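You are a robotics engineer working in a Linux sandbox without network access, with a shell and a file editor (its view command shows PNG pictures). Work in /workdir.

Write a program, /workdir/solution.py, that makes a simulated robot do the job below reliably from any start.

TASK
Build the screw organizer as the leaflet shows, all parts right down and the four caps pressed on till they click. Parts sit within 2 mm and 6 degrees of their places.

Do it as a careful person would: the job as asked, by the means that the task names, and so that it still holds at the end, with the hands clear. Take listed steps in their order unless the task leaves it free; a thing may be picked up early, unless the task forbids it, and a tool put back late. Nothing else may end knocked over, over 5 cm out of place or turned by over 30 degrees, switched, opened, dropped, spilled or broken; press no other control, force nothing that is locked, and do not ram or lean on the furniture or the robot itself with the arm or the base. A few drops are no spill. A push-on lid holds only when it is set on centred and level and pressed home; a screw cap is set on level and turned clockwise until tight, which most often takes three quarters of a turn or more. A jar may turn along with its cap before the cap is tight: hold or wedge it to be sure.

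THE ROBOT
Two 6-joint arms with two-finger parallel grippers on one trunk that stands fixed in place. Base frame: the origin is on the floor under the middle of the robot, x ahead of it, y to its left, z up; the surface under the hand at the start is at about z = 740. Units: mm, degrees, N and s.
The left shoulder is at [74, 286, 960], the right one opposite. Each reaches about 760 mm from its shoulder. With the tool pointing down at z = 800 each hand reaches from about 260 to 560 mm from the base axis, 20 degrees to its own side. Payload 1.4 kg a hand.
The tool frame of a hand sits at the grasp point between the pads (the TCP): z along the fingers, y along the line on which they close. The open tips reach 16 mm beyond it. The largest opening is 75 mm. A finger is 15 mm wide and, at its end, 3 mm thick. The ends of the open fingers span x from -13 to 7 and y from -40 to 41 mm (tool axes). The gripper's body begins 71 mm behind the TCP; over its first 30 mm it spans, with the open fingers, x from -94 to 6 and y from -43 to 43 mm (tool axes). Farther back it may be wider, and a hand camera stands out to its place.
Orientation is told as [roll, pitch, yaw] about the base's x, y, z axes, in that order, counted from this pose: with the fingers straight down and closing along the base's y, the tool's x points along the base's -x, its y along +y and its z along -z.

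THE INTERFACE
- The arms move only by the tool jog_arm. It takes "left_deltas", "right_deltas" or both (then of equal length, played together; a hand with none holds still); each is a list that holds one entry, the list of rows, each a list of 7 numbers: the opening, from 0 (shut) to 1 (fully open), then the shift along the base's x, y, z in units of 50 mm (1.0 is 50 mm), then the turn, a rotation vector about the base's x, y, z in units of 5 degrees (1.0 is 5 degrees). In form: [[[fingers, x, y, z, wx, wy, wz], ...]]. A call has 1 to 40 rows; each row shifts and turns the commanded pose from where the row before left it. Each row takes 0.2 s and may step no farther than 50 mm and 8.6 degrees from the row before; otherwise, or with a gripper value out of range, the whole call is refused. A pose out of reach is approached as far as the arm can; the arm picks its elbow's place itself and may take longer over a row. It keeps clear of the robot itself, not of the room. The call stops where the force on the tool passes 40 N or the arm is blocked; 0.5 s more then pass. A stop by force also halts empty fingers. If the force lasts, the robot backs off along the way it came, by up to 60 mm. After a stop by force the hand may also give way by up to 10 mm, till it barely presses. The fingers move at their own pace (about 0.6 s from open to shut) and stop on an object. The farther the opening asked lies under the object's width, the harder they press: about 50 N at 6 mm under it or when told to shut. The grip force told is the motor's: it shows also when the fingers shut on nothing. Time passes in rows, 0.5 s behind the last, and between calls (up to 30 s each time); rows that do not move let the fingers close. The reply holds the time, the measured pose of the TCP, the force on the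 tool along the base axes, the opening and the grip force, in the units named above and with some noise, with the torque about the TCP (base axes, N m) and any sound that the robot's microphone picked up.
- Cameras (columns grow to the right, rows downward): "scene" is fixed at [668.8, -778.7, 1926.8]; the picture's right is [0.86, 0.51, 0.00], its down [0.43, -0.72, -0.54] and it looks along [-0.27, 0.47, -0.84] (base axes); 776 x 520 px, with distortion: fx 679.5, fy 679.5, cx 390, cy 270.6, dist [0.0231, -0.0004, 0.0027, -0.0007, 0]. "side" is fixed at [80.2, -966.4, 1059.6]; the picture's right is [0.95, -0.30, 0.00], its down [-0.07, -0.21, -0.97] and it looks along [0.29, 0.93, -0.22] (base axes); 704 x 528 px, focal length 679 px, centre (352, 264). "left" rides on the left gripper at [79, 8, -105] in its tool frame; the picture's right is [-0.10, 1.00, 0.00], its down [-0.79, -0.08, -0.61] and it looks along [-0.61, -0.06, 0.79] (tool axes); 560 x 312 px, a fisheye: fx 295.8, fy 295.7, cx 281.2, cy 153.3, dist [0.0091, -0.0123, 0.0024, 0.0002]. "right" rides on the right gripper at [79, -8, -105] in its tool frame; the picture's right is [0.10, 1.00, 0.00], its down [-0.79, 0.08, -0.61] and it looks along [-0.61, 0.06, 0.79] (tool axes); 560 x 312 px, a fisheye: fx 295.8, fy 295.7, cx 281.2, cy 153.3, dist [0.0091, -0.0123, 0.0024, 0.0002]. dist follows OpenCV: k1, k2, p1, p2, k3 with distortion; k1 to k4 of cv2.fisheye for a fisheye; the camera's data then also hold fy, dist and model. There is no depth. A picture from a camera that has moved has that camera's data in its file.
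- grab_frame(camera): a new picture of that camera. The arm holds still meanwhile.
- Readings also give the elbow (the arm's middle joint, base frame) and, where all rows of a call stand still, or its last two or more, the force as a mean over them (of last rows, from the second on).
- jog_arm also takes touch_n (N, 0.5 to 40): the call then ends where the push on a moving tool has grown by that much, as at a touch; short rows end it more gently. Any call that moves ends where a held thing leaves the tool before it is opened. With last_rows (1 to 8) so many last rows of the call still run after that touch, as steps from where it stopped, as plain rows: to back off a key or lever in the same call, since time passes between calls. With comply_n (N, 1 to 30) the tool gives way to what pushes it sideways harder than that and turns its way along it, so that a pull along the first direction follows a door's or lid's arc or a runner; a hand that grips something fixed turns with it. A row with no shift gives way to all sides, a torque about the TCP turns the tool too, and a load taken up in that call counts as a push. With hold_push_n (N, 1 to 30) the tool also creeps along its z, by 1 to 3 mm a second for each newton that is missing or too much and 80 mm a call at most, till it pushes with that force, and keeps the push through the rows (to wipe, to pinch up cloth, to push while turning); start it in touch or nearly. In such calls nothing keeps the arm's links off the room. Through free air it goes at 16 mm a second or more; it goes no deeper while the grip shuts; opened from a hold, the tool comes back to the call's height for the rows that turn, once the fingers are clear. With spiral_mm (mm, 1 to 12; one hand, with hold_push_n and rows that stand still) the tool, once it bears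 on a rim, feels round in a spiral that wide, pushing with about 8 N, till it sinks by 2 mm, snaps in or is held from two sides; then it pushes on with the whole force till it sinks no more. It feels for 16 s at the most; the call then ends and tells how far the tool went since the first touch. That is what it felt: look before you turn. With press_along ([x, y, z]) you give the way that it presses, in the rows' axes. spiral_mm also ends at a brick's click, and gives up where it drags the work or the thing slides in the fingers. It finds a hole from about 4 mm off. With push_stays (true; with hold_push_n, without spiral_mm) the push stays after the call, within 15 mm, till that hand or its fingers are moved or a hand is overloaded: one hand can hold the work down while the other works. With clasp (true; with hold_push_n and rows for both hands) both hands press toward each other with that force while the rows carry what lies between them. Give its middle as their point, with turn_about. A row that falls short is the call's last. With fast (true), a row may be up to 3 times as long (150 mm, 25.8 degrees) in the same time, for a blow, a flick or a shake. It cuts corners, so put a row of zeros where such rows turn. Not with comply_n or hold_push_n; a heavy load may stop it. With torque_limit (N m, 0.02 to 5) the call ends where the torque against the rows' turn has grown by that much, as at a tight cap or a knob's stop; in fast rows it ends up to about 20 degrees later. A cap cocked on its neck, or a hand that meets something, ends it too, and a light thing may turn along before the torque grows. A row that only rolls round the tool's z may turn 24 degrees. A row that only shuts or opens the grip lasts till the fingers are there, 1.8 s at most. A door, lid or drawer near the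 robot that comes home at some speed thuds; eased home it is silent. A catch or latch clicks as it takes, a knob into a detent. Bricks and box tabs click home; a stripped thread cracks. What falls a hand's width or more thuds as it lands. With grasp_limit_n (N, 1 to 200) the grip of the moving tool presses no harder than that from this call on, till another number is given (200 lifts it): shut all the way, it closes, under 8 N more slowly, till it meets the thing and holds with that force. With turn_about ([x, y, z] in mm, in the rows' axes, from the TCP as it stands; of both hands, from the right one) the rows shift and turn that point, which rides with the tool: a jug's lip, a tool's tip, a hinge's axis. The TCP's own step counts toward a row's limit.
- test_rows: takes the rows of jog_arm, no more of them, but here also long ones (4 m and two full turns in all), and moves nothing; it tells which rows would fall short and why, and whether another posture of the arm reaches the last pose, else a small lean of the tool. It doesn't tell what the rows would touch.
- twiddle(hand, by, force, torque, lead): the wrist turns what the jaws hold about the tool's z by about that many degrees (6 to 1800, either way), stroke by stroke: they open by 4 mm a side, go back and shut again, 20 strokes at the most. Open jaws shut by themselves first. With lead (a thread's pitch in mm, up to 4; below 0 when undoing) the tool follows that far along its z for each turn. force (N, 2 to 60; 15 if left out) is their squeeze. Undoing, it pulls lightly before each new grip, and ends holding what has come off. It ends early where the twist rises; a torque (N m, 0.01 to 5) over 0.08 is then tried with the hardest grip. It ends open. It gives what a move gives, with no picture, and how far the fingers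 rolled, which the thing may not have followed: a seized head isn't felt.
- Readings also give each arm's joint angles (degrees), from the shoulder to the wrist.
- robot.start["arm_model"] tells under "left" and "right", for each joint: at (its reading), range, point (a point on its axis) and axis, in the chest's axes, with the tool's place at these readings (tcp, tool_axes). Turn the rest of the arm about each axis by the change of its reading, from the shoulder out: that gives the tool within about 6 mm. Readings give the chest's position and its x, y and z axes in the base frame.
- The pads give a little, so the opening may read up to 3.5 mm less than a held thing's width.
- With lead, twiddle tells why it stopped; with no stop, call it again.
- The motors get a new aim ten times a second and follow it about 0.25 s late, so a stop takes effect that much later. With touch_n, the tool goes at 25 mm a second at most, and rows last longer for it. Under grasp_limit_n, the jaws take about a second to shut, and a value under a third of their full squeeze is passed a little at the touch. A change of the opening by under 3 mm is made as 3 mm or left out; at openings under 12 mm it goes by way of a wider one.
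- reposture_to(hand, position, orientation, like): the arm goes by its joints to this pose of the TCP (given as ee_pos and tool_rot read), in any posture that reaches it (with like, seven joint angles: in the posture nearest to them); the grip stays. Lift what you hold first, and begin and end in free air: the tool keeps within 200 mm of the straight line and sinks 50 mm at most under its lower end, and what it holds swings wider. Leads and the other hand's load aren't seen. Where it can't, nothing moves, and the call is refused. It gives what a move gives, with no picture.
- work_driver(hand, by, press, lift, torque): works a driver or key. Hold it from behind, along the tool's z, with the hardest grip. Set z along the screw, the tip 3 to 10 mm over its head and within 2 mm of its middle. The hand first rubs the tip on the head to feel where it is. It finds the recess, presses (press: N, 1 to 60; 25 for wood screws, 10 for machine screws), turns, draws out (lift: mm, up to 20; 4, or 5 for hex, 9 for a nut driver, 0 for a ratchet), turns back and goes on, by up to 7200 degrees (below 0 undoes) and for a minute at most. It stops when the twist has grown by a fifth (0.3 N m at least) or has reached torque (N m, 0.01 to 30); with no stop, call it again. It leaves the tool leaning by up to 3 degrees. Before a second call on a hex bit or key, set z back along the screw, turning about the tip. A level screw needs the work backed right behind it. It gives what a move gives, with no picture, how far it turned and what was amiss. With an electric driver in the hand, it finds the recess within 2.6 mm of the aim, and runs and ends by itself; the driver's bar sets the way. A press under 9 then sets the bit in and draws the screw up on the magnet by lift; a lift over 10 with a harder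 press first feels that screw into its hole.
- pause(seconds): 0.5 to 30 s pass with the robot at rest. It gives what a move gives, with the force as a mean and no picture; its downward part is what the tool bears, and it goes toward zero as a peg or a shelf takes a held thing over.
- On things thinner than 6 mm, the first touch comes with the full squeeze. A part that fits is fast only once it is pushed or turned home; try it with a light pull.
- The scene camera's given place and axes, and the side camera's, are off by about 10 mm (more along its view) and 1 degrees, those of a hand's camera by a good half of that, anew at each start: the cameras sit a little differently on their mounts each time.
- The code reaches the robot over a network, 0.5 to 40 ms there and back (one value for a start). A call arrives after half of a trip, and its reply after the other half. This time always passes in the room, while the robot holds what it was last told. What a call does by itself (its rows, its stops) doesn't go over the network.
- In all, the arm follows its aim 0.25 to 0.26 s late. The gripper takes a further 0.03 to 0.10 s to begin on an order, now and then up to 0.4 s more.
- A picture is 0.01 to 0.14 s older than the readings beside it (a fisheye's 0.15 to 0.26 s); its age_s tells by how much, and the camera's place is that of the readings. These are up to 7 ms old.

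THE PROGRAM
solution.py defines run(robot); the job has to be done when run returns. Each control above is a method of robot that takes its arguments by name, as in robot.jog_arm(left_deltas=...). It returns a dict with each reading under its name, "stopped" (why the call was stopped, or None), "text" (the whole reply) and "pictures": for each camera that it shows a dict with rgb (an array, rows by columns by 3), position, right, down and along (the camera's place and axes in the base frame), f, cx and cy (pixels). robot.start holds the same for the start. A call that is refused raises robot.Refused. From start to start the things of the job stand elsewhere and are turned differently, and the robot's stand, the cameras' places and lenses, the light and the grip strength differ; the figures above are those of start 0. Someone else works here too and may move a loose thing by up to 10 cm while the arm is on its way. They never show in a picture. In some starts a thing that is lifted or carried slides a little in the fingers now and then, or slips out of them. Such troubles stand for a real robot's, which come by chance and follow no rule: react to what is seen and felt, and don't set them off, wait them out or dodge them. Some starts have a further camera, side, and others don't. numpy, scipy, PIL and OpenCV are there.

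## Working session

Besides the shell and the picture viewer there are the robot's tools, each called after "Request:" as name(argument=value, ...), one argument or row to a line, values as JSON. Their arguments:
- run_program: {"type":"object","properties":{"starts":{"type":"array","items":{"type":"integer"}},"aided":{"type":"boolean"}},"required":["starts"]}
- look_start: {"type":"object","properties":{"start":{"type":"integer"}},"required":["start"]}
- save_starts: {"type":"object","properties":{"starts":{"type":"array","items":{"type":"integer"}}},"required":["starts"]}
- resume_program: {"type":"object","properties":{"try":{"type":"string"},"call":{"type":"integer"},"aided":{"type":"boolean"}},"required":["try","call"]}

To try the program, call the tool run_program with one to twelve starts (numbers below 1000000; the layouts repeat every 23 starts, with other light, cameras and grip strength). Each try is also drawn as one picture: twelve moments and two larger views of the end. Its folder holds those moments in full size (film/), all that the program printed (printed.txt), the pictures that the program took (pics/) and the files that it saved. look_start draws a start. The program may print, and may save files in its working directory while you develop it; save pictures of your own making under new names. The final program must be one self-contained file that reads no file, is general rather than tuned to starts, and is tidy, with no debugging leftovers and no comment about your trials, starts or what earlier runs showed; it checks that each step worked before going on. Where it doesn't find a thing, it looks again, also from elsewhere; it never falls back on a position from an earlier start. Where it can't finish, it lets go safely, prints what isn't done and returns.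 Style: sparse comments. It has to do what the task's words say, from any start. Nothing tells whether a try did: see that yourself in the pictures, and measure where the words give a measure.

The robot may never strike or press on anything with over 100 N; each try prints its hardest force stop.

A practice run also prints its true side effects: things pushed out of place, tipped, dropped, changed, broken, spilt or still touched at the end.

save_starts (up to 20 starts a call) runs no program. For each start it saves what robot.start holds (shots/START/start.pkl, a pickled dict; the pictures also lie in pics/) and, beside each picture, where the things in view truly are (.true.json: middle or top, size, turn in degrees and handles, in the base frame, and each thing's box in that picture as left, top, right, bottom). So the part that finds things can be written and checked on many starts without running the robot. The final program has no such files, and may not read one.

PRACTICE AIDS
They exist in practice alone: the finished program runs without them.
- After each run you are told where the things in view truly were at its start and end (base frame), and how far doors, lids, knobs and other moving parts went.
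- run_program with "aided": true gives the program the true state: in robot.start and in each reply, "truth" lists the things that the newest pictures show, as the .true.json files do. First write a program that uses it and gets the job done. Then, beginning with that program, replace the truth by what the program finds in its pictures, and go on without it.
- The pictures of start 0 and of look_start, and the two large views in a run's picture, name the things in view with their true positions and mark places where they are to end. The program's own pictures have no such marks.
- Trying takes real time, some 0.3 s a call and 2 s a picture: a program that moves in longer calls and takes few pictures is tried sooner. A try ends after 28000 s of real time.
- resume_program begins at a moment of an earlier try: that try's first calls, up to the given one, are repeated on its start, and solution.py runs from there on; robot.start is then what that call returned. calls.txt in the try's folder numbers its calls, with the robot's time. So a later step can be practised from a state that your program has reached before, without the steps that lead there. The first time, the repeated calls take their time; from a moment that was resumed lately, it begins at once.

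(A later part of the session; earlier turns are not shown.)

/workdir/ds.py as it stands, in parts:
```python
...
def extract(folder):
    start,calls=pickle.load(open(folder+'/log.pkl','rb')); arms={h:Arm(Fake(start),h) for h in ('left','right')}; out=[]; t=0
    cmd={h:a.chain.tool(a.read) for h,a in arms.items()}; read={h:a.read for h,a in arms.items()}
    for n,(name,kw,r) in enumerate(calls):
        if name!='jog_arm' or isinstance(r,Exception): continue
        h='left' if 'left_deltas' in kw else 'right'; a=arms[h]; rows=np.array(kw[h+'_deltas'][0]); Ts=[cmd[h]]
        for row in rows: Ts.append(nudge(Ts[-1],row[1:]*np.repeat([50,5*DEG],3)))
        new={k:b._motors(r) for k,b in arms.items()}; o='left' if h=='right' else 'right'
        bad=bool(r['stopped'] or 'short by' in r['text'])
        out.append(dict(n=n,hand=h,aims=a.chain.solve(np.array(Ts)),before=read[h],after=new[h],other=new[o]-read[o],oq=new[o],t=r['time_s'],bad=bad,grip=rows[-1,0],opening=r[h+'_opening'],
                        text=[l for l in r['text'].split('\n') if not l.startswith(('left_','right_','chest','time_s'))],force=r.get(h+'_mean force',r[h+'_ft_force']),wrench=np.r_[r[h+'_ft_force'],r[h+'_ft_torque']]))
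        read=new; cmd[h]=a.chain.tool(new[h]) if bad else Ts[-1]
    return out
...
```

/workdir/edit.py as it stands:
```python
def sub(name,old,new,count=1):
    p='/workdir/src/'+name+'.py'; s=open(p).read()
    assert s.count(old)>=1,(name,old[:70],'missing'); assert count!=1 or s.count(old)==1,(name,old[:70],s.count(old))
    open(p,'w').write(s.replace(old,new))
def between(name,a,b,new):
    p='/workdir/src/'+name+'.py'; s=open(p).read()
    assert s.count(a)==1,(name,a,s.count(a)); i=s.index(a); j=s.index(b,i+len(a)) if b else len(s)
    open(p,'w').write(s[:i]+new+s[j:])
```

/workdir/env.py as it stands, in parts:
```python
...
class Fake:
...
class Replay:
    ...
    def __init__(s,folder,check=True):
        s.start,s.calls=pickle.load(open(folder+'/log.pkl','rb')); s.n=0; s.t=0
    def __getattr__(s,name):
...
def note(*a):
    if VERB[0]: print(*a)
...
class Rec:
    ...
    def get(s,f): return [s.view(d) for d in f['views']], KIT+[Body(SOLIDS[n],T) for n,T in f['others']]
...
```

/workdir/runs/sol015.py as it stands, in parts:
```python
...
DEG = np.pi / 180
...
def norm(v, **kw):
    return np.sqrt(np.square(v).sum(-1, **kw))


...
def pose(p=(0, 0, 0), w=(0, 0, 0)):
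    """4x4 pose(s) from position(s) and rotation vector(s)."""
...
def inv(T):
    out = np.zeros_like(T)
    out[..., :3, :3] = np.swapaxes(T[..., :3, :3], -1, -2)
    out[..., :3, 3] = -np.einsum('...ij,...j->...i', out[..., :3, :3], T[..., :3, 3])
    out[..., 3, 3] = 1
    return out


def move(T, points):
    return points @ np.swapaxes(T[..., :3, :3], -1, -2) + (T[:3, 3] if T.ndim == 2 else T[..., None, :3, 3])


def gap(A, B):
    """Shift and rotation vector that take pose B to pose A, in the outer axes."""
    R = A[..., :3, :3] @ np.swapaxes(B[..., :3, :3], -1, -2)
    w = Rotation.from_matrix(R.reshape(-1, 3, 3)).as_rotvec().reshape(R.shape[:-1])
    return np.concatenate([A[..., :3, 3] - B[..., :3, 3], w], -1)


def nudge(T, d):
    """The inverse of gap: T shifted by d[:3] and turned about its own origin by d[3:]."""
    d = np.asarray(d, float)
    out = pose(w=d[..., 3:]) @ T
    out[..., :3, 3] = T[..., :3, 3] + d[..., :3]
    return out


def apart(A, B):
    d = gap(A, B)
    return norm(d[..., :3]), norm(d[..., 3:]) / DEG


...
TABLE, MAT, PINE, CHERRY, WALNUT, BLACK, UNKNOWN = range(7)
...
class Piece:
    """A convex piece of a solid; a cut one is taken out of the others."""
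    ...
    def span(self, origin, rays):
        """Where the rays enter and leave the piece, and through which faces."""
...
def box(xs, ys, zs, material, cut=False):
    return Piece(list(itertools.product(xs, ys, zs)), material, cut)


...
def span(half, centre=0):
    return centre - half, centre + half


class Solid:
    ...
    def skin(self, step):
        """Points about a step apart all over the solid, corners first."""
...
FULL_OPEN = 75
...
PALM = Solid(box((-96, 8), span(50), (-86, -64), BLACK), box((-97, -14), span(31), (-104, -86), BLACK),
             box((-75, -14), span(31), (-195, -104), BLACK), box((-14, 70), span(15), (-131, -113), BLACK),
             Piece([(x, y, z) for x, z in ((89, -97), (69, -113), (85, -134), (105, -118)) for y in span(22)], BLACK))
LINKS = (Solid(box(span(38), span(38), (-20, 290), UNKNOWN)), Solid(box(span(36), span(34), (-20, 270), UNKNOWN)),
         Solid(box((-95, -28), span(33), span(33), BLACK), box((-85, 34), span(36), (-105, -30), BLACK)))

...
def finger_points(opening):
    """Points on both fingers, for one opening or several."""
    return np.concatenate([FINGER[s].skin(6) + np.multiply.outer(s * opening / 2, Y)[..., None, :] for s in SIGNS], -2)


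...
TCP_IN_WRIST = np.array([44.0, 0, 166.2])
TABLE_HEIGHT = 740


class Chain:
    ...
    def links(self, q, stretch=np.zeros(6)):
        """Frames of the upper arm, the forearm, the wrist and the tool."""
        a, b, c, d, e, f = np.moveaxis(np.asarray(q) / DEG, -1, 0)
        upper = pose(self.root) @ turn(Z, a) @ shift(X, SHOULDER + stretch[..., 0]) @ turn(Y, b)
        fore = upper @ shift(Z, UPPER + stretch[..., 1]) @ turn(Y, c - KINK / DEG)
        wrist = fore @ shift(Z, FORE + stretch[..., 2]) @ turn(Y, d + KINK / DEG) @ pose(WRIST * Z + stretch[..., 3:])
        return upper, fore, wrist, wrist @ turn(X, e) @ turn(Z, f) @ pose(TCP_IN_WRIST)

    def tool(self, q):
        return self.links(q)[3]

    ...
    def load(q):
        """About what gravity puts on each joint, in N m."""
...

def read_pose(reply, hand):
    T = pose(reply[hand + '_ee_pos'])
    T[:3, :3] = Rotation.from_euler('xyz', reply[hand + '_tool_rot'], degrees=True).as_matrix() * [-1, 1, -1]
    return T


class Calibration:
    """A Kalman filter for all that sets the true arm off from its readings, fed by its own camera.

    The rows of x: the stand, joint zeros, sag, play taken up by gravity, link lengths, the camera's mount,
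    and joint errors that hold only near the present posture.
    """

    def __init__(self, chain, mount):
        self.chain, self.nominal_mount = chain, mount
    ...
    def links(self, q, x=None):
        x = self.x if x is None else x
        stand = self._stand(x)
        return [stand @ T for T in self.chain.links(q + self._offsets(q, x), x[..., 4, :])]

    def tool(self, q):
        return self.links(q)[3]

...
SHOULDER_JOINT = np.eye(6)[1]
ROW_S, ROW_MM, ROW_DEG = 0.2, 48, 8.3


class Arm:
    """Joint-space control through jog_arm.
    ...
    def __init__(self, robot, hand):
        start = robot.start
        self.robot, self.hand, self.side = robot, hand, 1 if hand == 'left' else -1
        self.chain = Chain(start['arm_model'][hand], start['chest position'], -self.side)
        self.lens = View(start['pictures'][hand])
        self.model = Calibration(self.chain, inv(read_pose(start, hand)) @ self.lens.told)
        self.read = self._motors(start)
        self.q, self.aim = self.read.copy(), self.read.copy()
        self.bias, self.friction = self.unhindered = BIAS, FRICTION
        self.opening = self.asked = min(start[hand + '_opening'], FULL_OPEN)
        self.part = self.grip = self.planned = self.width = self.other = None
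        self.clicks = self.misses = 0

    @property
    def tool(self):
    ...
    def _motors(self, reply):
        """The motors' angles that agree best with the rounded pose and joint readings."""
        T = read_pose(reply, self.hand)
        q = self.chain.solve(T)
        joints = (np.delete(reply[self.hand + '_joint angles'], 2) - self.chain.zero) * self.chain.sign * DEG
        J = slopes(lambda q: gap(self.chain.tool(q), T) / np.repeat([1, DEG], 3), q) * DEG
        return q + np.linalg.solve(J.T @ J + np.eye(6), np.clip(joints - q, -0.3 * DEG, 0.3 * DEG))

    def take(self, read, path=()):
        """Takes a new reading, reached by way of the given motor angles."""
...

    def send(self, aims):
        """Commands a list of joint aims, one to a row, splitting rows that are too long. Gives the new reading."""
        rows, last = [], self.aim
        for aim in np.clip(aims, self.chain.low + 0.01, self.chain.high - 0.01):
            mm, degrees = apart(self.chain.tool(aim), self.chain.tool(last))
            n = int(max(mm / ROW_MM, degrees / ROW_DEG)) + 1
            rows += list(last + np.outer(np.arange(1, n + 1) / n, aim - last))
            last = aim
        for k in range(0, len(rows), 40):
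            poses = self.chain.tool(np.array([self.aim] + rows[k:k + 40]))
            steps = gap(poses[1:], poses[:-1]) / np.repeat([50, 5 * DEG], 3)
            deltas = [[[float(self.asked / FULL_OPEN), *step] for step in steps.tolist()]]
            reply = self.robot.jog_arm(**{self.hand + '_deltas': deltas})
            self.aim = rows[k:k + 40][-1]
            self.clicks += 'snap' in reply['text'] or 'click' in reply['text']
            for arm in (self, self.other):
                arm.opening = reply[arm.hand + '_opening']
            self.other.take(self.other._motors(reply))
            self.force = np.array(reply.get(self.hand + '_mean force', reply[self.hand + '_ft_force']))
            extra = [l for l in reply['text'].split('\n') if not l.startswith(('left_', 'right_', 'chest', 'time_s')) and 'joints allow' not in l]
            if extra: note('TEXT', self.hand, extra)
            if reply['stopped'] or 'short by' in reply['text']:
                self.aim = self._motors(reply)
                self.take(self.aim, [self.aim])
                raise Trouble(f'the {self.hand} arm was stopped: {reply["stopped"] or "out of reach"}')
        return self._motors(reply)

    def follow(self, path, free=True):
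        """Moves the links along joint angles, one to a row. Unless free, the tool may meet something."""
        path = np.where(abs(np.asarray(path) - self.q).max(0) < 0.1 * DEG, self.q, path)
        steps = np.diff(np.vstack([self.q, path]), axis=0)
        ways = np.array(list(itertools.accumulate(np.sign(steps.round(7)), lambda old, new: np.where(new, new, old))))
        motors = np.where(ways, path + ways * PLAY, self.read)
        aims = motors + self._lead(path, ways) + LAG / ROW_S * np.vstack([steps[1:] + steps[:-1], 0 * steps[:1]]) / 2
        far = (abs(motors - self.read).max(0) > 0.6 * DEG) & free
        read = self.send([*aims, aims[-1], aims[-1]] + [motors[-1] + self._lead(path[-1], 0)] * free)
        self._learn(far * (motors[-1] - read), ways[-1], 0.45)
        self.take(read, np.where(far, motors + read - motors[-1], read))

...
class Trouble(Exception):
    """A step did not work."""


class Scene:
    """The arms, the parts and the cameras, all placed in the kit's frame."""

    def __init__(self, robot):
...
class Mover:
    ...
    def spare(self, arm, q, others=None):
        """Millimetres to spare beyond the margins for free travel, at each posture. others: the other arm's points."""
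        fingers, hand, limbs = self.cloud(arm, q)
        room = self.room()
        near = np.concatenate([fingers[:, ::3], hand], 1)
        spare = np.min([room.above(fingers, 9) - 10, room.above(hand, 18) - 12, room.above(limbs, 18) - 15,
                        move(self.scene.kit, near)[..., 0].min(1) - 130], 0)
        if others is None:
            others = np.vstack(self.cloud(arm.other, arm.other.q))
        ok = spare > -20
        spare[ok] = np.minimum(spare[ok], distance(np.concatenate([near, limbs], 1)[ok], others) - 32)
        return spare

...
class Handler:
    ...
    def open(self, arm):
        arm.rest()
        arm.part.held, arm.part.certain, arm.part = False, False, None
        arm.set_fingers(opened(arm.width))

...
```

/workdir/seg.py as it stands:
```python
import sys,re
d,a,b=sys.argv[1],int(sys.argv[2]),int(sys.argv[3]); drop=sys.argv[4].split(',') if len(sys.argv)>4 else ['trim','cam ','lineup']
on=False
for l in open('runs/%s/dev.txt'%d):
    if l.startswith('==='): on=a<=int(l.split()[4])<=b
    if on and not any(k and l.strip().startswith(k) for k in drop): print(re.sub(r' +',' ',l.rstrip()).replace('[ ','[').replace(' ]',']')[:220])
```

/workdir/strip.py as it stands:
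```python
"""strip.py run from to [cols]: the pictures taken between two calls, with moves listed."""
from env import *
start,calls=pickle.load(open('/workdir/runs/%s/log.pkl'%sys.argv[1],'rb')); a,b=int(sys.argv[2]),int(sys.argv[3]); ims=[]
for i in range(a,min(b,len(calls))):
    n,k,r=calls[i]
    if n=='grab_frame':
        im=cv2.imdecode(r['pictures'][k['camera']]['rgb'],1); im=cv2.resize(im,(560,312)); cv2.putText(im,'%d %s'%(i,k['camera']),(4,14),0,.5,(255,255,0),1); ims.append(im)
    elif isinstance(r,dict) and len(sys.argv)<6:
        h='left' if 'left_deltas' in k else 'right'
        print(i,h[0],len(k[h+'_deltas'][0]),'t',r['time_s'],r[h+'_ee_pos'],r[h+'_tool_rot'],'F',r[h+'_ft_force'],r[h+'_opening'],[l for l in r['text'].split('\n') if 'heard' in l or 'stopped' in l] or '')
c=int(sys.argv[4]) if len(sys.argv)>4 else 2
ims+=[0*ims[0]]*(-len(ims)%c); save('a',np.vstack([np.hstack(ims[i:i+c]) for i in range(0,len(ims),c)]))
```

```bash
cd /workdir && cat > e1.py <<'EOF'
from edit import *
sub('d_arm',"ROW_S, ROW_MM, ROW_DEG = 0.2, 48, 8.3\n","ROW_S, ROW_MM, ROW_DEG = 0.2, 48, 8.3\nROW_UNIT, ROW_GRAIN = np.repeat([50, 5 * DEG], 3), np.repeat([0.1, 0.01 * DEG], 3)\n")
sub('d_arm',"        self.q, self.aim = self.read.copy(), self.read.copy()\n","        self.q, self.aim, self.command = self.read.copy(), self.read.copy(), None\n")
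between('d_arm',"    def send(self, aims):","    def follow(",'''    def _row(self, T):
        """The row to a commanded pose, rounded as the robot rounds it, so that no error adds up."""
        step = np.round(gap(T, self.command) / ROW_GRAIN) * ROW_GRAIN
        self.command = nudge(self.command, step)
        return [float(self.asked / FULL_OPEN), *(step / ROW_UNIT).tolist()]

    def _anchor(self):
        """Sets the robot's commanded pose to where the arm is, as rows tell only changes of it."""
        T = self.chain.tool(self.read)
        place, angles = T[:3, 3].round(1), Rotation.from_matrix(T[:3, :3] * FLIP).as_euler('xyz', degrees=True).round(1)
        self.aim, self.command = self.read, told_pose(place, angles)
        try:
            self.robot.reposture_to(hand=self.hand, position=place.tolist(), orientation=angles.tolist())
            self.anchored = True
        except self.robot.Refused as refusal:
            note('ANCHOR', refusal)

    def send(self, aims):
        """Commands a list of joint aims, one to a row, splitting rows that are too long. Gives the new reading."""
        if not self.anchored:
            self._anchor()
        rows, last = [], self.aim
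        for aim in np.clip(aims, self.chain.low + 0.01, self.chain.high - 0.01):
            mm, degrees = apart(self.chain.tool(aim), self.chain.tool(last))
            n = int(max(mm / ROW_MM, degrees / ROW_DEG)) + 1
            rows += list(last + np.outer(np.arange(1, n + 1) / n, aim - last))
            last = aim
        for k in range(0, len(rows), 40):
            deltas = [[self._row(T) for T in self.chain.tool(np.array(rows[k:k + 40]))]]
            self.anchored = False
            reply = self.robot.jog_arm(**{self.hand + '_deltas': deltas})
            self.aim = rows[k:k + 40][-1]
            self.clicks += 'snap' in reply['text'] or 'click' in reply['text']
            for arm in (self, self.other):
                arm.opening = reply[arm.hand + '_opening']
            self.other.take(self.other._motors(reply))
            self.force = np.array(reply.get(self.hand + '_mean force', reply[self.hand + '_ft_force']))
            extra = [l for l in reply['text'].split('\\n') if not l.startswith(('left_', 'right_', 'chest', 'time_s')) and 'joints allow' not in l]
            if extra: note('TEXT', self.hand, extra)
            if reply['stopped'] or 'short by' in reply['text']:
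                self.aim = self._motors(reply)
                self.take(self.aim, [self.aim])
                raise Stopped(f'the {self.hand} arm was stopped: {reply["stopped"] or "out of reach"}')
            self.anchored = True
        return self._motors(reply)

''')
sub('d_arm',"        self.clicks = self.misses = 0\n","        self.clicks = self.misses = 0\n        self.anchored = False\n")
between('d_arm',"def read_pose(","class Calibration",'''def told_pose(place, angles):
    T = pose(place)
    T[:3, :3] = Rotation.from_euler('xyz', angles, degrees=True).as_matrix() * FLIP
    return T


def read_pose(reply, hand):
    return told_pose(reply[hand + '_ee_pos'], reply[hand + '_tool_rot'])


''')
sub('d_arm',"TABLE_HEIGHT = 740\n","FLIP = np.array([-1, 1, -1])\nTABLE_HEIGHT = 740\n")
sub('e_scene','''    """A step did not work."""
''','''    """A step did not work."""


class Stopped(Trouble):
    """The robot cut a move short."""
''')
EOF
PYTHONPATH=. python e1.py
cat > t70.py <<'EOF'
# my modelled arm-arm distance where the robot's guard stepped in, and the least distances where it did not
from env import *
for f in sorted(glob.glob('runs/01[345]_*')):
    if not os.path.exists(f+'/log.pkl'): continue
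    start,calls=pickle.load(open(f+'/log.pkl','rb')); A={h:Arm(Fake(start),h) for h in ('left','right')}; best=[]
    for n,(name,kw,r) in enumerate(calls):
        if name!='jog_arm' or isinstance(r,Exception): continue
        hit='other arm' in r['text']
        if not hit and n%3: continue
        P={}
        for h,a in A.items():
            q=a._motors(r); up,fo,wr,to=a.chain.links(q); op=min(r[h+'_opening'],75)
            P[h]=dict(f=move(to,finger_points(op)),palm=move(to,PALM.skin(6)),wrist=move(wr,LINKS[2].skin(10)),fore=move(fo,LINKS[1].skin(16)),up=move(up,LINKS[0].skin(20)))
        if not hit and norm(P['left']['wrist'].mean(0)-P['right']['wrist'].mean(0))>420: continue
        D={}
        for k in P['left']:
            t=cKDTree(P['left'][k])
            for j in P['right']: D[k,j]=t.query(P['right'][j],distance_upper_bound=80)[0].min()
        s=sorted(D.items(),key=lambda x:x[1])
        if hit: print(f,n,'HIT',[(k,round(v)) for k,v in s[:3] if v<80],[l[l.index('(row'):] for l in r['text'].split('\n') if 'other arm' in l][0][:80])
        elif s[0][1]<40: best.append((round(s[0][1]),s[0][0]))
    b={}
    for v,k in best: b[k]=min(b.get(k,99),v)
    print(f,b)
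EOF
timeout 550 python t70.py
```

```text
runs/013_start0 {('f', 'palm'): 37, ('f', 'f'): 1, ('palm', 'palm'): 35}
runs/013_start13 {('f', 'palm'): 27, ('f', 'f'): 34, ('palm', 'palm'): 30}
runs/013_start14 {('palm', 'f'): 29, ('f', 'f'): 34, ('palm', 'up'): 35}
runs/013_start15 {}
runs/013_start21 {('f', 'f'): 5, ('f', 'palm'): 31}
runs/013_start8 {('palm', 'palm'): 31, ('f', 'f'): 29, ('palm', 'f'): 21, ('f', 'palm'): 29, ('wrist', 'f'): 28}
runs/014_start46 {}
runs/014_start51 {('f', 'f'): 32, ('palm', 'f'): 29}
runs/014_start53 {}
runs/014_start54 {('f', 'f'): 24, ('f', 'palm'): 25, ('palm', 'f'): 25}
runs/014_start55 {('palm', 'f'): 28}
runs/014_start57 {('palm', 'f'): 34}
runs/014_start59 {('f', 'palm'): 24, ('palm', 'palm'): 38}
runs/014_start60 288 HIT [(('f', 'palm'), 14), (('f', 'f'), 29), (('f', 'wrist'), 30)] (row 1: the arm would meet the other arm; short by 3.0 mm and 1.0 degrees)
runs/014_start60 {('f', 'f'): 6, ('wrist', 'wrist'): 34, ('f', 'palm'): 11}
runs/014_start67 {('wrist', 'up'): 27, ('palm', 'palm'): 40, ('f', 'palm'): 29}
runs/015_start70 480 HIT [(('palm', 'fore'), 47), (('wrist', 'up'), 53), (('wrist', 'fore'), 65)] (row 32: the arm would meet the other arm; short by 3.0 mm and 0.0 degrees)
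runs/015_start70 482 HIT [(('palm', 'fore'), 44), (('wrist', 'up'), 53), (('palm', 'up'), 65)] (row 1: the arm would meet the other arm; short by 22.0 mm and 1.0 degrees)
runs/015_start70 484 HIT [(('palm', 'fore'), 44), (('wrist', 'up'), 53), (('palm', 'up'), 65)] (row 1: the arm would meet the other arm; short by 29.0 mm and 1.0 degrees)
runs/015_start70 485 HIT [(('palm', 'fore'), 44), (('wrist', 'up'), 53), (('palm', 'up'), 65)] (row 1: the arm would meet the other arm; short by 4.0 mm and 1.0 degrees)
runs/015_start70 486 HIT [(('palm', 'fore'), 44), (('wrist', 'up'), 53), (('palm', 'up'), 65)] (row 1: the arm would meet the other arm; short by 4.0 mm and 1.0 degrees)
runs/015_start70 487 HIT [(('palm', 'fore'), 44), (('wrist', 'up'), 53), (('palm', 'up'), 65)] (row 1: the arm would meet the other arm; short by 4.0 mm and 1.0 degrees)
runs/015_start70 488 HIT [(('palm', 'fore'), 44), (('wrist', 'up'), 53), (('palm', 'up'), 65)] (row 1: the arm would meet the other arm; short by 5.0 mm and 1.0 degrees)
runs/015_start70 489 HIT [(('palm', 'fore'), 44), (('wrist', 'up'), 53), (('palm', 'up'), 65)] (row 1: the arm would meet the other arm; short by 5.0 mm and 1.0 degrees)
runs/015_start70 490 HIT [(('palm', 'fore'), 44), (('wrist', 'up'), 53), (('palm', 'up'), 65)] (row 1: the arm would meet the other arm; short by 4.0 mm and 1.0 degrees)
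runs/015_start70 491 HIT [(('palm', 'fore'), 44), (('wrist', 'up'), 53), (('palm', 'up'), 65)] (row 1: the arm would meet the other arm; short by 4.0 mm and 1.0 degrees)
runs/015_start70 492 HIT [(('palm', 'fore'), 44), (('wrist', 'up'), 53), (('palm', 'up'), 65)] (row 1: the arm would meet the other arm; short by 4.0 mm and 1.0 degrees)
runs/015_start70 493 HIT [(('palm', 'fore'), 44), (('wrist', 'up'), 53), (('palm', 'up'), 65)] (row 1: the arm would meet the other arm; short by 5.0 mm and 1.0 degrees)
runs/015_start70 {('palm', 'f'): 28}
runs/015_start71 {('f', 'f'): 16, ('palm', 'f'): 39}
runs/015_start72 {('f', 'f'): 27, ('palm', 'f'): 36, ('wrist', 'up'): 34, ('f', 'palm'): 36, ('wrist', 'f'): 39}
runs/015_start73 {('f', 'f'): 24, ('palm', 'palm'): 30, ('f', 'palm'): 39, ('palm', 'wrist'): 14}
runs/015_start74 {('wrist', 'palm'): 27, ('f', 'f'): 24, ('palm', 'f'): 20, ('f', 'palm'): 22, ('palm', 'palm'): 36}
runs/015_start77 999 HIT [(('f', 'palm'), 34), (('f', 'f'), 47), (('f', 'wrist'), 48)] (row 2: the arm would meet the other arm; short by 8.0 mm and 1.0 degrees)
runs/015_start77 1039 HIT [(('f', 'palm'), 35), (('f', 'f'), 48), (('f', 'wrist'), 50)] (row 1: the arm would meet the other arm; short by 5.0 mm and 1.0 degrees)
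runs/015_start77 1046 HIT [(('f', 'palm'), 33), (('f', 'f'), 47), (('f', 'wrist'), 47)] (row 1: the arm would meet the other arm; short by 7.0 mm and 2.0 degrees)
runs/015_start77 1048 HIT [(('f', 'palm'), 33), (('f', 'f'), 47), (('f', 'wrist'), 47)] (row 1: the arm would meet the other arm; short by 4.0 mm and 1.0 degrees)
runs/015_start77 1050 HIT [(('f', 'palm'), 33), (('f', 'f'), 46), (('f', 'wrist'), 47)] (row 1: the arm would meet the other arm; short by 3.0 mm and 1.0 degrees)
runs/015_start77 {('f', 'f'): 24, ('palm', 'palm'): 26, ('f', 'palm'): 32, ('palm', 'f'): 26, ('wrist', 'palm'): 23}
runs/015_start78 {('f', 'wrist'): 37, ('palm', 'palm'): 36}
runs/015_start79 {('f', 'palm'): 39}
runs/015_start80 {('f', 'palm'): 39, ('f', 'f'): 32, ('palm', 'f'): 38, ('palm', 'palm'): 28}
runs/015_start82 756 HIT [(('up', 'wrist'), 48), (('fore', 'wrist'), 48), (('fore', 'palm'), 71)] (row 29: the arm would meet the other arm; short by 8.0 mm and 1.0 degrees)
runs/015_start82 {('palm', 'f'): 27, ('f', 'f'): 11, ('f', 'palm'): 19, ('palm', 'palm'): 34}
runs/015_start86 {('wrist', 'palm'): 26, ('f', 'f'): 2}
```

```bash
cd /workdir && cat > t71.py <<'EOF'
from env import *
for f,n,in (('015_start70',480),('015_start70',486),('015_start82',756)):
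    start,calls=pickle.load(open('runs/'+f+'/log.pkl','rb')); A={h:Arm(Fake(start),h) for h in ('left','right')}; r=calls[n][2]; P={};F={}
    for h,a in A.items():
        q=a._motors(r); up,fo,wr,to=a.chain.links(q); op=min(r[h+'_opening'],75); print(h,q/DEG,r[h+'_elbow'],fo[:3,3])
        P[h]=dict(f=move(to,finger_points(op)),palm=move(to,PALM.skin(6)),wrist=move(wr,LINKS[2].skin(10)),fore=move(fo,LINKS[1].skin(16)),up=move(up,LINKS[0].skin(20))); F[h]=dict(f=to,palm=to,wrist=wr,fore=fo,up=up)
    for k in P['left']:
        t=cKDTree(P['left'][k])
        for j in P['right']:
            d,i=t.query(P['right'][j]); m=d.argmin()
            if d[m]<90: print(f,k,j,round(d[m]),move(inv(F['left'][k]),P['left'][k][i[m]]).round(),move(inv(F['right'][j]),P['right'][j][m]).round())
EOF
python t71.py; ls runs/015_start70/film | head -20
```

```text
left [-63.04   1.6   98.9   57.54 -51.05  91.71] [72.0, 276.0, 1223.9] [  72.51  275.6  1223.9 ]
right [ 37.83  58.19  55.15  49.36 -18.26 -53.8 ] [253.0, -150.1, 1099.1] [ 253.08 -150.14 1099.17]
015_start70 f wrist 72 [-8.  3. 13.] [  23.   36. -105.]
015_start70 f fore 69 [-94.  22. -53.] [  9.  34. 110.]
015_start70 palm fore 47 [-96.  50. -64.] [ -6.  34. 100.]
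015_start70 palm up 67 [-96.  50. -86.] [ 38.  38. 290.]
015_start70 wrist fore 65 [-95. -33.  33.] [-36.  34. -20.]
015_start70 wrist up 53 [-95. -33.  33.] [-38.  38. 290.]
left [-63.06   1.61  99.02  56.14 -51.04  91.72] [72.0, 276.0, 1223.9] [  72.52  275.55 1223.9 ]
right [ 37.79  58.12  55.4   49.38 -18.31 -53.8 ] [253.0, -150.1, 1099.1] [ 253.07 -150.37 1099.41]
015_start70 f wrist 69 [-8.  3. 13.] [  23.   36. -105.]
015_start70 f fore 65 [-94.  22. -53.] [  9.  34. 110.]
015_start70 f up 87 [-94.  23. -64.] [ 38.  38. 290.]
015_start70 palm fore 44 [-96.  50. -64.] [ -6.  34. 100.]
015_start70 palm up 65 [-96.  50. -86.] [ 38.  38. 290.]
015_start70 wrist fore 65 [-95. -33.  33.] [-36.  34. -20.]
015_start70 wrist up 53 [-95. -33.  33.] [-38.  38. 290.]
left [-28.1   50.68  54.51  51.62  33.77  54.93] [258.0, 194.0, 1127.1] [ 257.79  194.37 1127.29]
right [  62.86    9.71   96.84   49.33   44.48 -105.28] [89.0, -243.1, 1219.9] [  89.44 -242.56 1220.21]
015_start82 palm f 80 [-96. -50. -86.] [ 6.  0. 16.]
015_start82 fore palm 71 [  6. -34. 150.] [  8. -50. -64.]
015_start82 fore wrist 48 [-26. -34.  80.] [-95. -33.  33.]
015_start82 up palm 89 [ 38. -38. 290.] [-69. -50. -80.]
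015_start82 up wrist 48 [-13. -38. 277.] [-95.  33.  33.]
00_0s.png
01_30s.png
02_72s.png
03_111s.png
04_140s.png
05_193s.png
06_237s.png
07_315s.png
08_386s.png
09_473s.png
10_554s.png
11_616s.png
```

View /workdir/runs/015_start70/film.png

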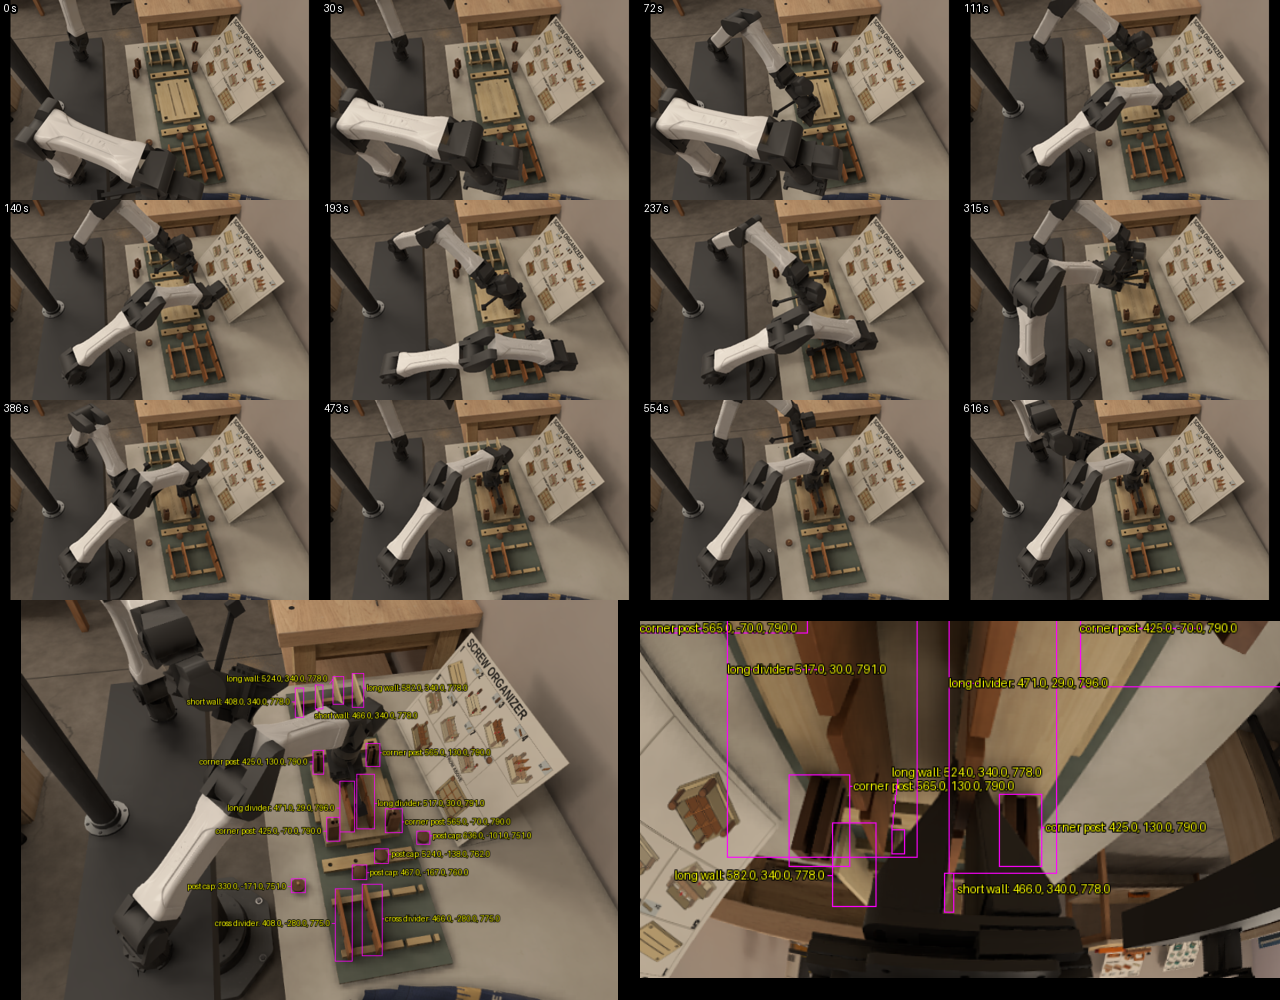

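```bash
cd /workdir && cat > e2.py <<'EOF'
from edit import *
sub('b_models',"LINKS = (Solid(box(span(38), span(38), (-20, 290), UNKNOWN)), Solid(box(span(36), span(34), (-20, 270), UNKNOWN)),\n",
"LINKS = (Solid(box(span(38), span(38), (-20, 295), UNKNOWN)),\n         Solid(Piece([(x, y, z) for x, z in ((-92, -10), (36, -30), (-40, 270), (36, 270)) for y in span(38)], UNKNOWN)),\n")
EOF
PYTHONPATH=. python e2.py; python t71.py; python seg.py 015_start72 1001 1002 | cut -c1-170 | tail -42
```

```text
left [-63.04   1.6   98.9   57.54 -51.05  91.71] [72.0, 276.0, 1223.9] [  72.51  275.6  1223.9 ]
right [ 37.83  58.19  55.15  49.36 -18.26 -53.8 ] [253.0, -150.1, 1099.1] [ 253.08 -150.14 1099.17]
015_start70 f wrist 72 [-8.  3. 13.] [  23.   36. -105.]
015_start70 f fore 65 [-94.  22. -53.] [  8.  38. 110.]
015_start70 f up 87 [-94.  23. -64.] [ 38.  38. 295.]
015_start70 palm fore 43 [-96.  50. -64.] [ -5.  38. 101.]
015_start70 palm up 64 [-96.  50. -86.] [ 38.  38. 295.]
015_start70 wrist fore 35 [-95.  33.  33.] [-70.  38.  63.]
015_start70 wrist up 51 [-95. -33.  33.] [-38.  38. 295.]
left [-63.06   1.61  99.02  56.14 -51.04  91.72] [72.0, 276.0, 1223.9] [  72.52  275.55 1223.9 ]
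right [ 37.79  58.12  55.4   49.38 -18.31 -53.8 ] [253.0, -150.1, 1099.1] [ 253.07 -150.37 1099.41]
015_start70 f wrist 69 [-8.  3. 13.] [  23.   36. -105.]
015_start70 f fore 61 [-94.  22. -53.] [  8.  38. 110.]
015_start70 f up 85 [-94.  23. -64.] [ 38.  38. 295.]
015_start70 palm fore 41 [-96.  50. -64.] [ -5.  38. 101.]
015_start70 palm up 62 [-96.  50. -86.] [ 38.  38. 295.]
015_start70 wrist fore 35 [-95.  33.  33.] [-70.  38.  63.]
015_start70 wrist up 51 [-95. -33.  33.] [-38.  38. 295.]
left [-28.1   50.68  54.51  51.62  33.77  54.93] [258.0, 194.0, 1127.1] [ 257.79  194.37 1127.29]
right [  62.86    9.71   96.84   49.33   44.48 -105.28] [89.0, -243.1, 1219.9] [  89.44 -242.56 1220.21]
015_start82 palm f 80 [-96. -50. -86.] [ 6.  0. 16.]
015_start82 fore palm 67 [  1. -38. 151.] [  8. -50. -64.]
015_start82 fore wrist 44 [-21. -38.  82.] [-95. -33.  33.]
015_start82 up palm 89 [ 38. -38. 295.] [-69. -50. -80.]
015_start82 up wrist 45 [-11. -38. 295.] [-95.  33.  33.]
 bundle [0.61 0.79] [-0.08 0.18 -0.56 0.23 -0.86 0.07] [0.17 0.11 0.04 -0.08 -0.08 -0.75]
 DIP cap 0 0 felt 4.8 seen 3.9 [-0.26 0.72 -3.92] [0. 0.]
 BEAR 6 [-1.79 0.09 -1.92] [-1.95 0.71 8.53] False
 BEAR 13 [-3.97 0.98 -4.73] [-0.82 -0.31 15.21] False
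TEXT left ['heard: snap']
 line left [2.99 -1.91 3.68]
 LOCATE home [-0.24 0.06 0.84 0.23 -0.4 -1.22] q 0.72 n 69 s 53 free [-0.5 0.02 1.24 1.19 0.9 -2.68] q 0.72 n 66 s 44
 travel left [0. 0.23 -0.96 0.28 0.15 -0.15] [-0.22 -0.48 -0.56 0.37 -0.14 -0.08]
 line left [-1.58 -0.12 1.21]
 BEAR 4.0 [-0.41 0.26 -0.71] [-3.69 2.59 5.21] False
 BEAR 10.0 [-0.84 0.56 -2.44] [1.35 -0.91 12.89] False
 BEAR 16.0 [-1.93 0.91 -4.3] [-3.07 1.88 17.67] False
 BEAR 22.0 [-3.97 1.95 -7.47] [-0.82 0.42 24.14] False
 line left [1.81 -0.56 3.69]
 LOCATE home [0.44 -0.36 0.15 -0.03 0.25 0.] q 0.76 n 41 s 27 free [0.12 -0.18 0.52 -0.25 0.59 -0.92] q 0.77 n 42 s 28
 travel left [-0.1 0.13 -0.78 0.04 0.3 0.25] [-0.19 -0.52 -0.37 0.36 -0.24 -0.16]
 travel right [-0.13 -0.27 0.83 -1.02 -0.51 0.55] [-0.24 0.05 -0.12 0.16 -0.11 -0.55]
 LOCATE home [-0.07 0.05 0.84 0.56 -0.16 -0.01] q 0.81 n 84 s 64 free [-0.15 0.03 0.94 0.71 -0.22 -1.39] q 0.81 n 84 s 64
 travel right [0.35 -0.05 -0.13 0.17 0.1 -0.12] [-0.35 0.07 -0.08 0.11 -0.14 -0.51]
 travel left [-0.05 0.54 -1.24 0.58 0.16 0.01] [-0.18 -0.69 -0.18 0.18 -0.29 -0.16]
 line left [-1.16 -0.22 0.63]
 BEAR 4.0 [-0.17 0.11 -0.89] [-1.18 0.29 6.82] False
 BEAR 10.0 [-0.82 0.53 -2.2] [2.69 -1.48 13.5] False
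 BEAR 16.0 [-1.49 0.78 -3.84] [-0.15 0.17 18.57] False
 BEAR 22.0 [-3.91 2.09 -7.2] [-0.16 0.3 23.91] False
 line left [1.56 -0.36 3.06]
 LOCATE home [0.44 -0.47 0.11 0.02 0.28 0.65] q 0.77 n 38 s 28 free [0.41 -0.46 0.15 -0.18 0.37 0.83] q 0.77 n 38 s 27
 travel left [0.05 -0.36 0.32 -0.23 -0.13 0.13] [-0.19 -0.58 -0.29 0.25 -0.25 -0.21]
 travel right [-0.23 0.04 -0.17 0.42 -0.49 -0.13] [-0.28 0.05 -0.03 -0.02 0.01 -0.46]
 LOCATE home [-0.03 -0.2 0.48 0.07 0.34 -0.05] q 0.80 n 100 s 65 free [0.03 -0.23 0.51 0.07 0.45 0.8] q 0.81 n 104 s 66
 travel right [0.23 -0.36 0.72 -0.47 0.21 -0.11] [-0.35 0.17 -0.22 0.13 -0.06 -0.43]
 travel left [-0.02 0.3 -0.69 0.25 0.21 -0.07] [-0.19 -0.67 -0.1 0.17 -0.32 -0.19]
 line left [-0.31 -0.48 0.63]
 BEAR 4.0 [-0.16 0.1 -0.57] [2.85 -1.75 7.72] False
 BEAR 9.6 [-0.75 0.48 -2.48] [-2.86 1.3 10.59] False
 BEAR 15.2 [-1.59 0.63 -3.71] [-2.44 1.53 16.67] False
 BEAR 20.799999999999997 [-3.5 1.64 -6.69] [-1.87 1.47 22.63] False
TEXT left ['stops so far: 1', 'stopped in row 5 (left hand): the arm was blocked (hand on something outside); the commanded pose is now the measured one']
TROUBLE the left arm was stopped: stopped in row 5 (left hand): the arm was blocked (hand on something outside); the commanded pose is now the measured one
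TEXT left ['stops so far: 1']
 line left [-4.17 3.55 -9.47]
kit [-0.08 -0.12 -0. -0. 0. 0.01] q 0.69 n 1090
```

```bash
cd /workdir && ls runs/015_start72 | grep -v state; python seg.py 015_start72 1236 1240 | cut -c1-170 | tail -22; python - <<'EOF'
import pickle
start,calls=pickle.load(open('/workdir/runs/015_start72/log.pkl','rb'))
for i in list(range(1056,1075))+list(range(1258,1269)):
    n,k,r=calls[i]
    if n=='jog_arm':
        h='left' if 'left_deltas' in k else 'right'
        print(i,h[0],len(k[h+'_deltas'][0]),k[h+'_deltas'][0][-1][0],r[h+'_ee_pos'],r[h+'_ft_force'],r[h+'_opening'],[l for l in r['text'].split('\n') if 'heard' in l or 'stop' in l])
EOF
```

```text
calls.txt
dev.txt
film
film.png
log.pkl
pics
printed.txt
solution.py
 regrip [0.38 0.47 -0.64 0.27 -0.88 0.02] q 0.62 n 87 grip [-0.41 -0.35 -0.41 0.42 -0.47 -0.08]
 bundle [0.64 0.73] [-0.35 -0.16 -0.43 0.68 -0.21 -0.2] [0.04 -0.11 -0.14 -0.05 0.03 -1.23]
TEXT right ['stops so far: 1']
 line right [1.28 1.2 1.61]
TEXT right ['stops so far: 1']
TEXT right ['stops so far: 1']
 bundle [0.59 0.73] [-0.45 -0.74 -0.18 -0.34 -0.03 -0.15] [0.19 0.13 0.01 0.01 0.4 0.56]
TEXT right ['stops so far: 1']
TEXT right ['stops so far: 1']
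TEXT right ['stops so far: 1']
 bundle [0.63 0.72] [-0.43 -0.75 -0.3 -0.63 0.09 -0.28] [0.15 0.02 0.01 0.05 0.29 -0.18]
TEXT right ['stops so far: 1']
 bundle [0.63 0.66] [-0.75 -0.53 -0.29 -0.21 0.71 0.18] [0.02 -0.05 -0.01 0.21 0.09 0.36]
 DIP cap 0 0 felt 3.2 seen 3.0 [-1.27 -0.19 -3.04] [0. 0.]
TEXT right ['stops so far: 1']
TEXT right ['stops so far: 1']
 BEAR 6 [0.48 -0.16 -0.44] [2.23 0.14 8.39] False
TEXT right ['stops so far: 1']
 BEAR 13 [0.36 -0.58 -1.5] [1.2 -0.2 15.52] False
TEXT right ['heard: snap', 'stops so far: 1']
 BEAR 19 [0.31 -0.63 -2.59] [0.76 -0.64 21.84] True
time is up
1056 l 7 0.6133333333333333 [510.3, 23.3, 878.9] [3.5, -2.2, 0.7] 45.5 []
1059 l 12 0.0 [512.7, 26.2, 881.1] [-2.2, 0.2, -0.2] 0.0 []
1061 l 8 0.0 [509.6, 28.0, 865.3] [-4.0, 2.4, -1.1] 0.0 []
1062 l 3 0.0 [509.8, 27.8, 865.6] [-0.4, 0.2, -1.6] 0.0 []
1063 l 3 0.0 [509.6, 27.2, 865.6] [-0.2, 0.7, -1.4] 0.0 []
1064 l 3 0.0 [510.9, 26.8, 866.1] [1.3, -0.9, -1.5] 0.0 []
1065 l 3 0.0 [509.9, 27.3, 867.4] [4.2, -2.2, 0.3] 0.0 []
1066 l 6 0.0 [509.7, 27.9, 860.2] [-2.7, 3.0, 3.2] 0.0 []
1067 l 5 0.0 [508.7, 28.0, 859.4] [-2.4, 1.2, 6.2] 0.0 []
1068 l 5 0.0 [508.4, 28.0, 857.7] [2.8, -1.3, 13.3] 0.0 []
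1069 l 5 0.0 [507.2, 28.4, 855.8] [-4.7, 2.2, 17.9] 0.0 []
1070 l 5 0.0 [504.7, 28.4, 852.6] [-0.9, 0.8, 24.3] 0.0 []
1071 l 3 0.0 [509.1, 27.3, 861.0] [-5.3, 3.5, -1.5] 0.0 []
1072 l 6 0.0 [511.1, 26.7, 880.5] [0.8, -1.0, -1.1] 0.0 []
1074 l 17 0.0 [331.9, 409.2, 1035.6] [0.3, 0.3, 0.4] 0.0 []
1258 r 3 0.0 [375.7, -170.7, 856.2] [1.4, 0.3, 0.3] 27.8 ['stops so far: 1']
1259 r 3 0.0 [375.0, -170.6, 856.1] [0.6, 0.4, -1.1] 27.8 ['stops so far: 1']
1262 r 7 0.0 [373.3, -171.8, 850.2] [-1.5, -1.2, 0.6] 27.8 ['stops so far: 1']
1265 r 5 0.0 [373.3, -169.0, 846.6] [5.2, 1.3, 0.8] 27.8 ['stops so far: 1']
1266 r 5 0.0 [373.6, -169.4, 845.4] [1.1, -0.4, 8.6] 27.8 ['stops so far: 1']
1267 r 5 0.0 [373.4, -169.7, 844.3] [2.9, 0.0, 16.3] 27.8 ['stops so far: 1']
1268 r 5 0.0 [373.3, -169.6, 843.2] [-0.5, -0.9, 22.3] 27.8 ['heard: snap', 'stops so far: 1']
```

```bash
cd /workdir && grep -h -B3 -A1 "snap" runs/015_start7[178]/dev.txt runs/014*/dev.txt | grep "BEAR\|snap" | cut -c1-120 | head -70
```

```text
 BEAR 6 [-0.65 -0.31 -1.49] [-0.69 -0.25  8.41] False
 BEAR 13 [-1.55 -0.2  -3.36] [-0.79 -0.06 14.86] False
TEXT left ['heard: snap']
 BEAR 19 [-3.15 -0.73 -5.96] [-2.74  1.61 20.97] True
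 BEAR 6 [-0.53 -0.28 -1.2 ] [0.84 0.61 8.53] False
 BEAR 13 [-1.73 -0.09 -3.31] [-2.12 -1.1  14.43] False
TEXT right ['heard: snap']
 BEAR 19 [-3.62 -0.78 -6.26] [ 0.1  -0.03 21.51] True
 BEAR 6 [-0.31 -1.95 -2.3 ] [-0.61 -0.79  6.77] False
 BEAR 13 [-0.51 -2.97 -4.5 ] [ 0.07  0.43 14.41] False
TEXT right ['heard: snap']
 BEAR 19 [-2.22 -4.1  -8.23] [-1.46 -1.66 21.29] True
 BEAR 6 [-0.37  0.4  -1.15] [0.35 0.48 6.34] False
 BEAR 13 [-0.94  0.27 -3.08] [-1.8  -1.23 13.99] False
TEXT right ['heard: snap']
 BEAR 19 [-1.29  0.5  -4.5 ] [-0.52 -0.39 20.78] True
 BEAR 6 [-0.59  1.07 -2.6 ] [ 0.77 -0.04  6.75] False
 BEAR 13 [-1.5   1.56 -5.31] [ 1.11  0.01 15.24] False
TEXT left ['heard: snap']
 BEAR 19 [-2.65  2.2  -8.08] [ 0.87  0.01 21.59] True
 BEAR 6 [-1.27  0.04 -1.71] [3.09 1.77 8.16] False
 BEAR 13 [-2.58  0.59 -3.29] [-0.86 -1.28 14.19] False
TEXT right ['right hand out of reach, approached as far as the arm can: row 2 (row 2: the arm would meet the other arm; 
 BEAR 6 [-0.86  0.25 -0.76] [0.51 0.64 7.47] False
TEXT right ['heard: snap']
 BEAR 13 [-1.9  -0.53 -2.82] [ 0.53  0.04 15.24] True
 BEAR 6 [-0.78 -0.06 -0.96] [-1.59  0.88  7.97] False
 BEAR 13 [-1.5   0.17 -2.33] [-3.35  2.43 15.77] False
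TEXT left ['heard: snap']
 BEAR 19 [-1.74  0.23 -3.77] [-0.76  1.54 21.71] True
 BEAR 6 [-0.55 -0.96 -1.03] [-1.14 -1.56  7.05] False
 BEAR 13 [-1.08 -1.77 -2.69] [ 0.25  0.76 15.65] False
TEXT right ['heard: snap']
 BEAR 19 [-1.55 -2.57 -4.75] [-0.46 -1.03 21.45] True
 BEAR 6 [-0.06  0.43 -0.44] [1.27 1.53 9.4 ] False
TEXT right ['heard: snap']
 BEAR 13 [-0.29  0.36 -1.75] [ 1.14  1.44 16.29] True
TEXT right ['heard: snap']
TEXT right ['heard: snap']
```

```bash
cd /workdir && python - <<'EOF'
import pickle
start,calls=pickle.load(open('/workdir/runs/015_start72/log.pkl','rb'))
for i in range(1044,1058):
    n,k,r=calls[i]
    if n=='jog_arm':
        h='left' if 'left_deltas' in k else 'right'
        print(i,h[0],r['time_s'],len(k[h+'_deltas'][0]),k[h+'_deltas'][0][-1][0],r[h+'_ee_pos'],r[h+'_tool_rot'],r[h+'_ft_force'],r[h+'_opening'],[l for l in r['text'].split('\n') if 'heard' in l or 'stop' in l])
EOF
cat runs/015_start72/printed.txt | tail -5 | cut -c1-300; python strip.py 015_start72 1046 1082 3 q
```

```text
1044 l 1235.8 3 0.0 [508.3, 25.9, 861.2] [-2.5, -39.6, 1.6] [-0.4, -0.1, -1.1] 27.4 []
1047 l 1238.0 7 0.0 [506.2, 26.6, 850.8] [-1.6, -38.7, 1.0] [-3.6, 2.3, 1.8] 27.4 []
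1050 l 1239.8 5 0.0 [508.6, 26.0, 848.5] [-2.5, -38.3, 2.2] [-6.5, 5.0, 1.1] 27.4 []
1051 l 1241.3 5 0.0 [506.1, 25.6, 846.2] [-2.3, -37.7, 1.7] [-1.5, 1.0, 10.2] 27.4 []
1052 l 1242.8 5 0.0 [503.7, 25.9, 843.4] [-2.0, -37.1, 1.4] [-0.3, 0.2, 15.0] 27.4 []
1053 l 1243.9 3 0.0 [507.5, 25.2, 848.9] [-2.4, -38.2, 1.9] [3.0, -2.1, 1.8] 27.4 []
1054 l 1244.7 1 0.0 [507.7, 25.2, 849.3] [-2.4, -38.2, 2.0] [1.9, -0.8, 0.2] 27.4 []
1055 l 1245.8 2 0.6133333333333333 [507.7, 25.2, 849.3] [-2.4, -38.3, 2.0] [1.8, -1.1, 0.1] 45.5 ['heard: snap']
1056 l 1247.7 7 0.6133333333333333 [510.3, 23.3, 878.9] [-3.0, -38.9, 2.3] [3.5, -2.2, 0.7] 45.5 []
Trying again: the left hand has met something
Trying again: the long wall has slid in the hand
Trying again: the left arm was stopped: stopped in row 5 (left hand): the arm was blocked (hand on something outside); the commanded pose is now the measured one
Trying again: the left hand has met something
home 15
```

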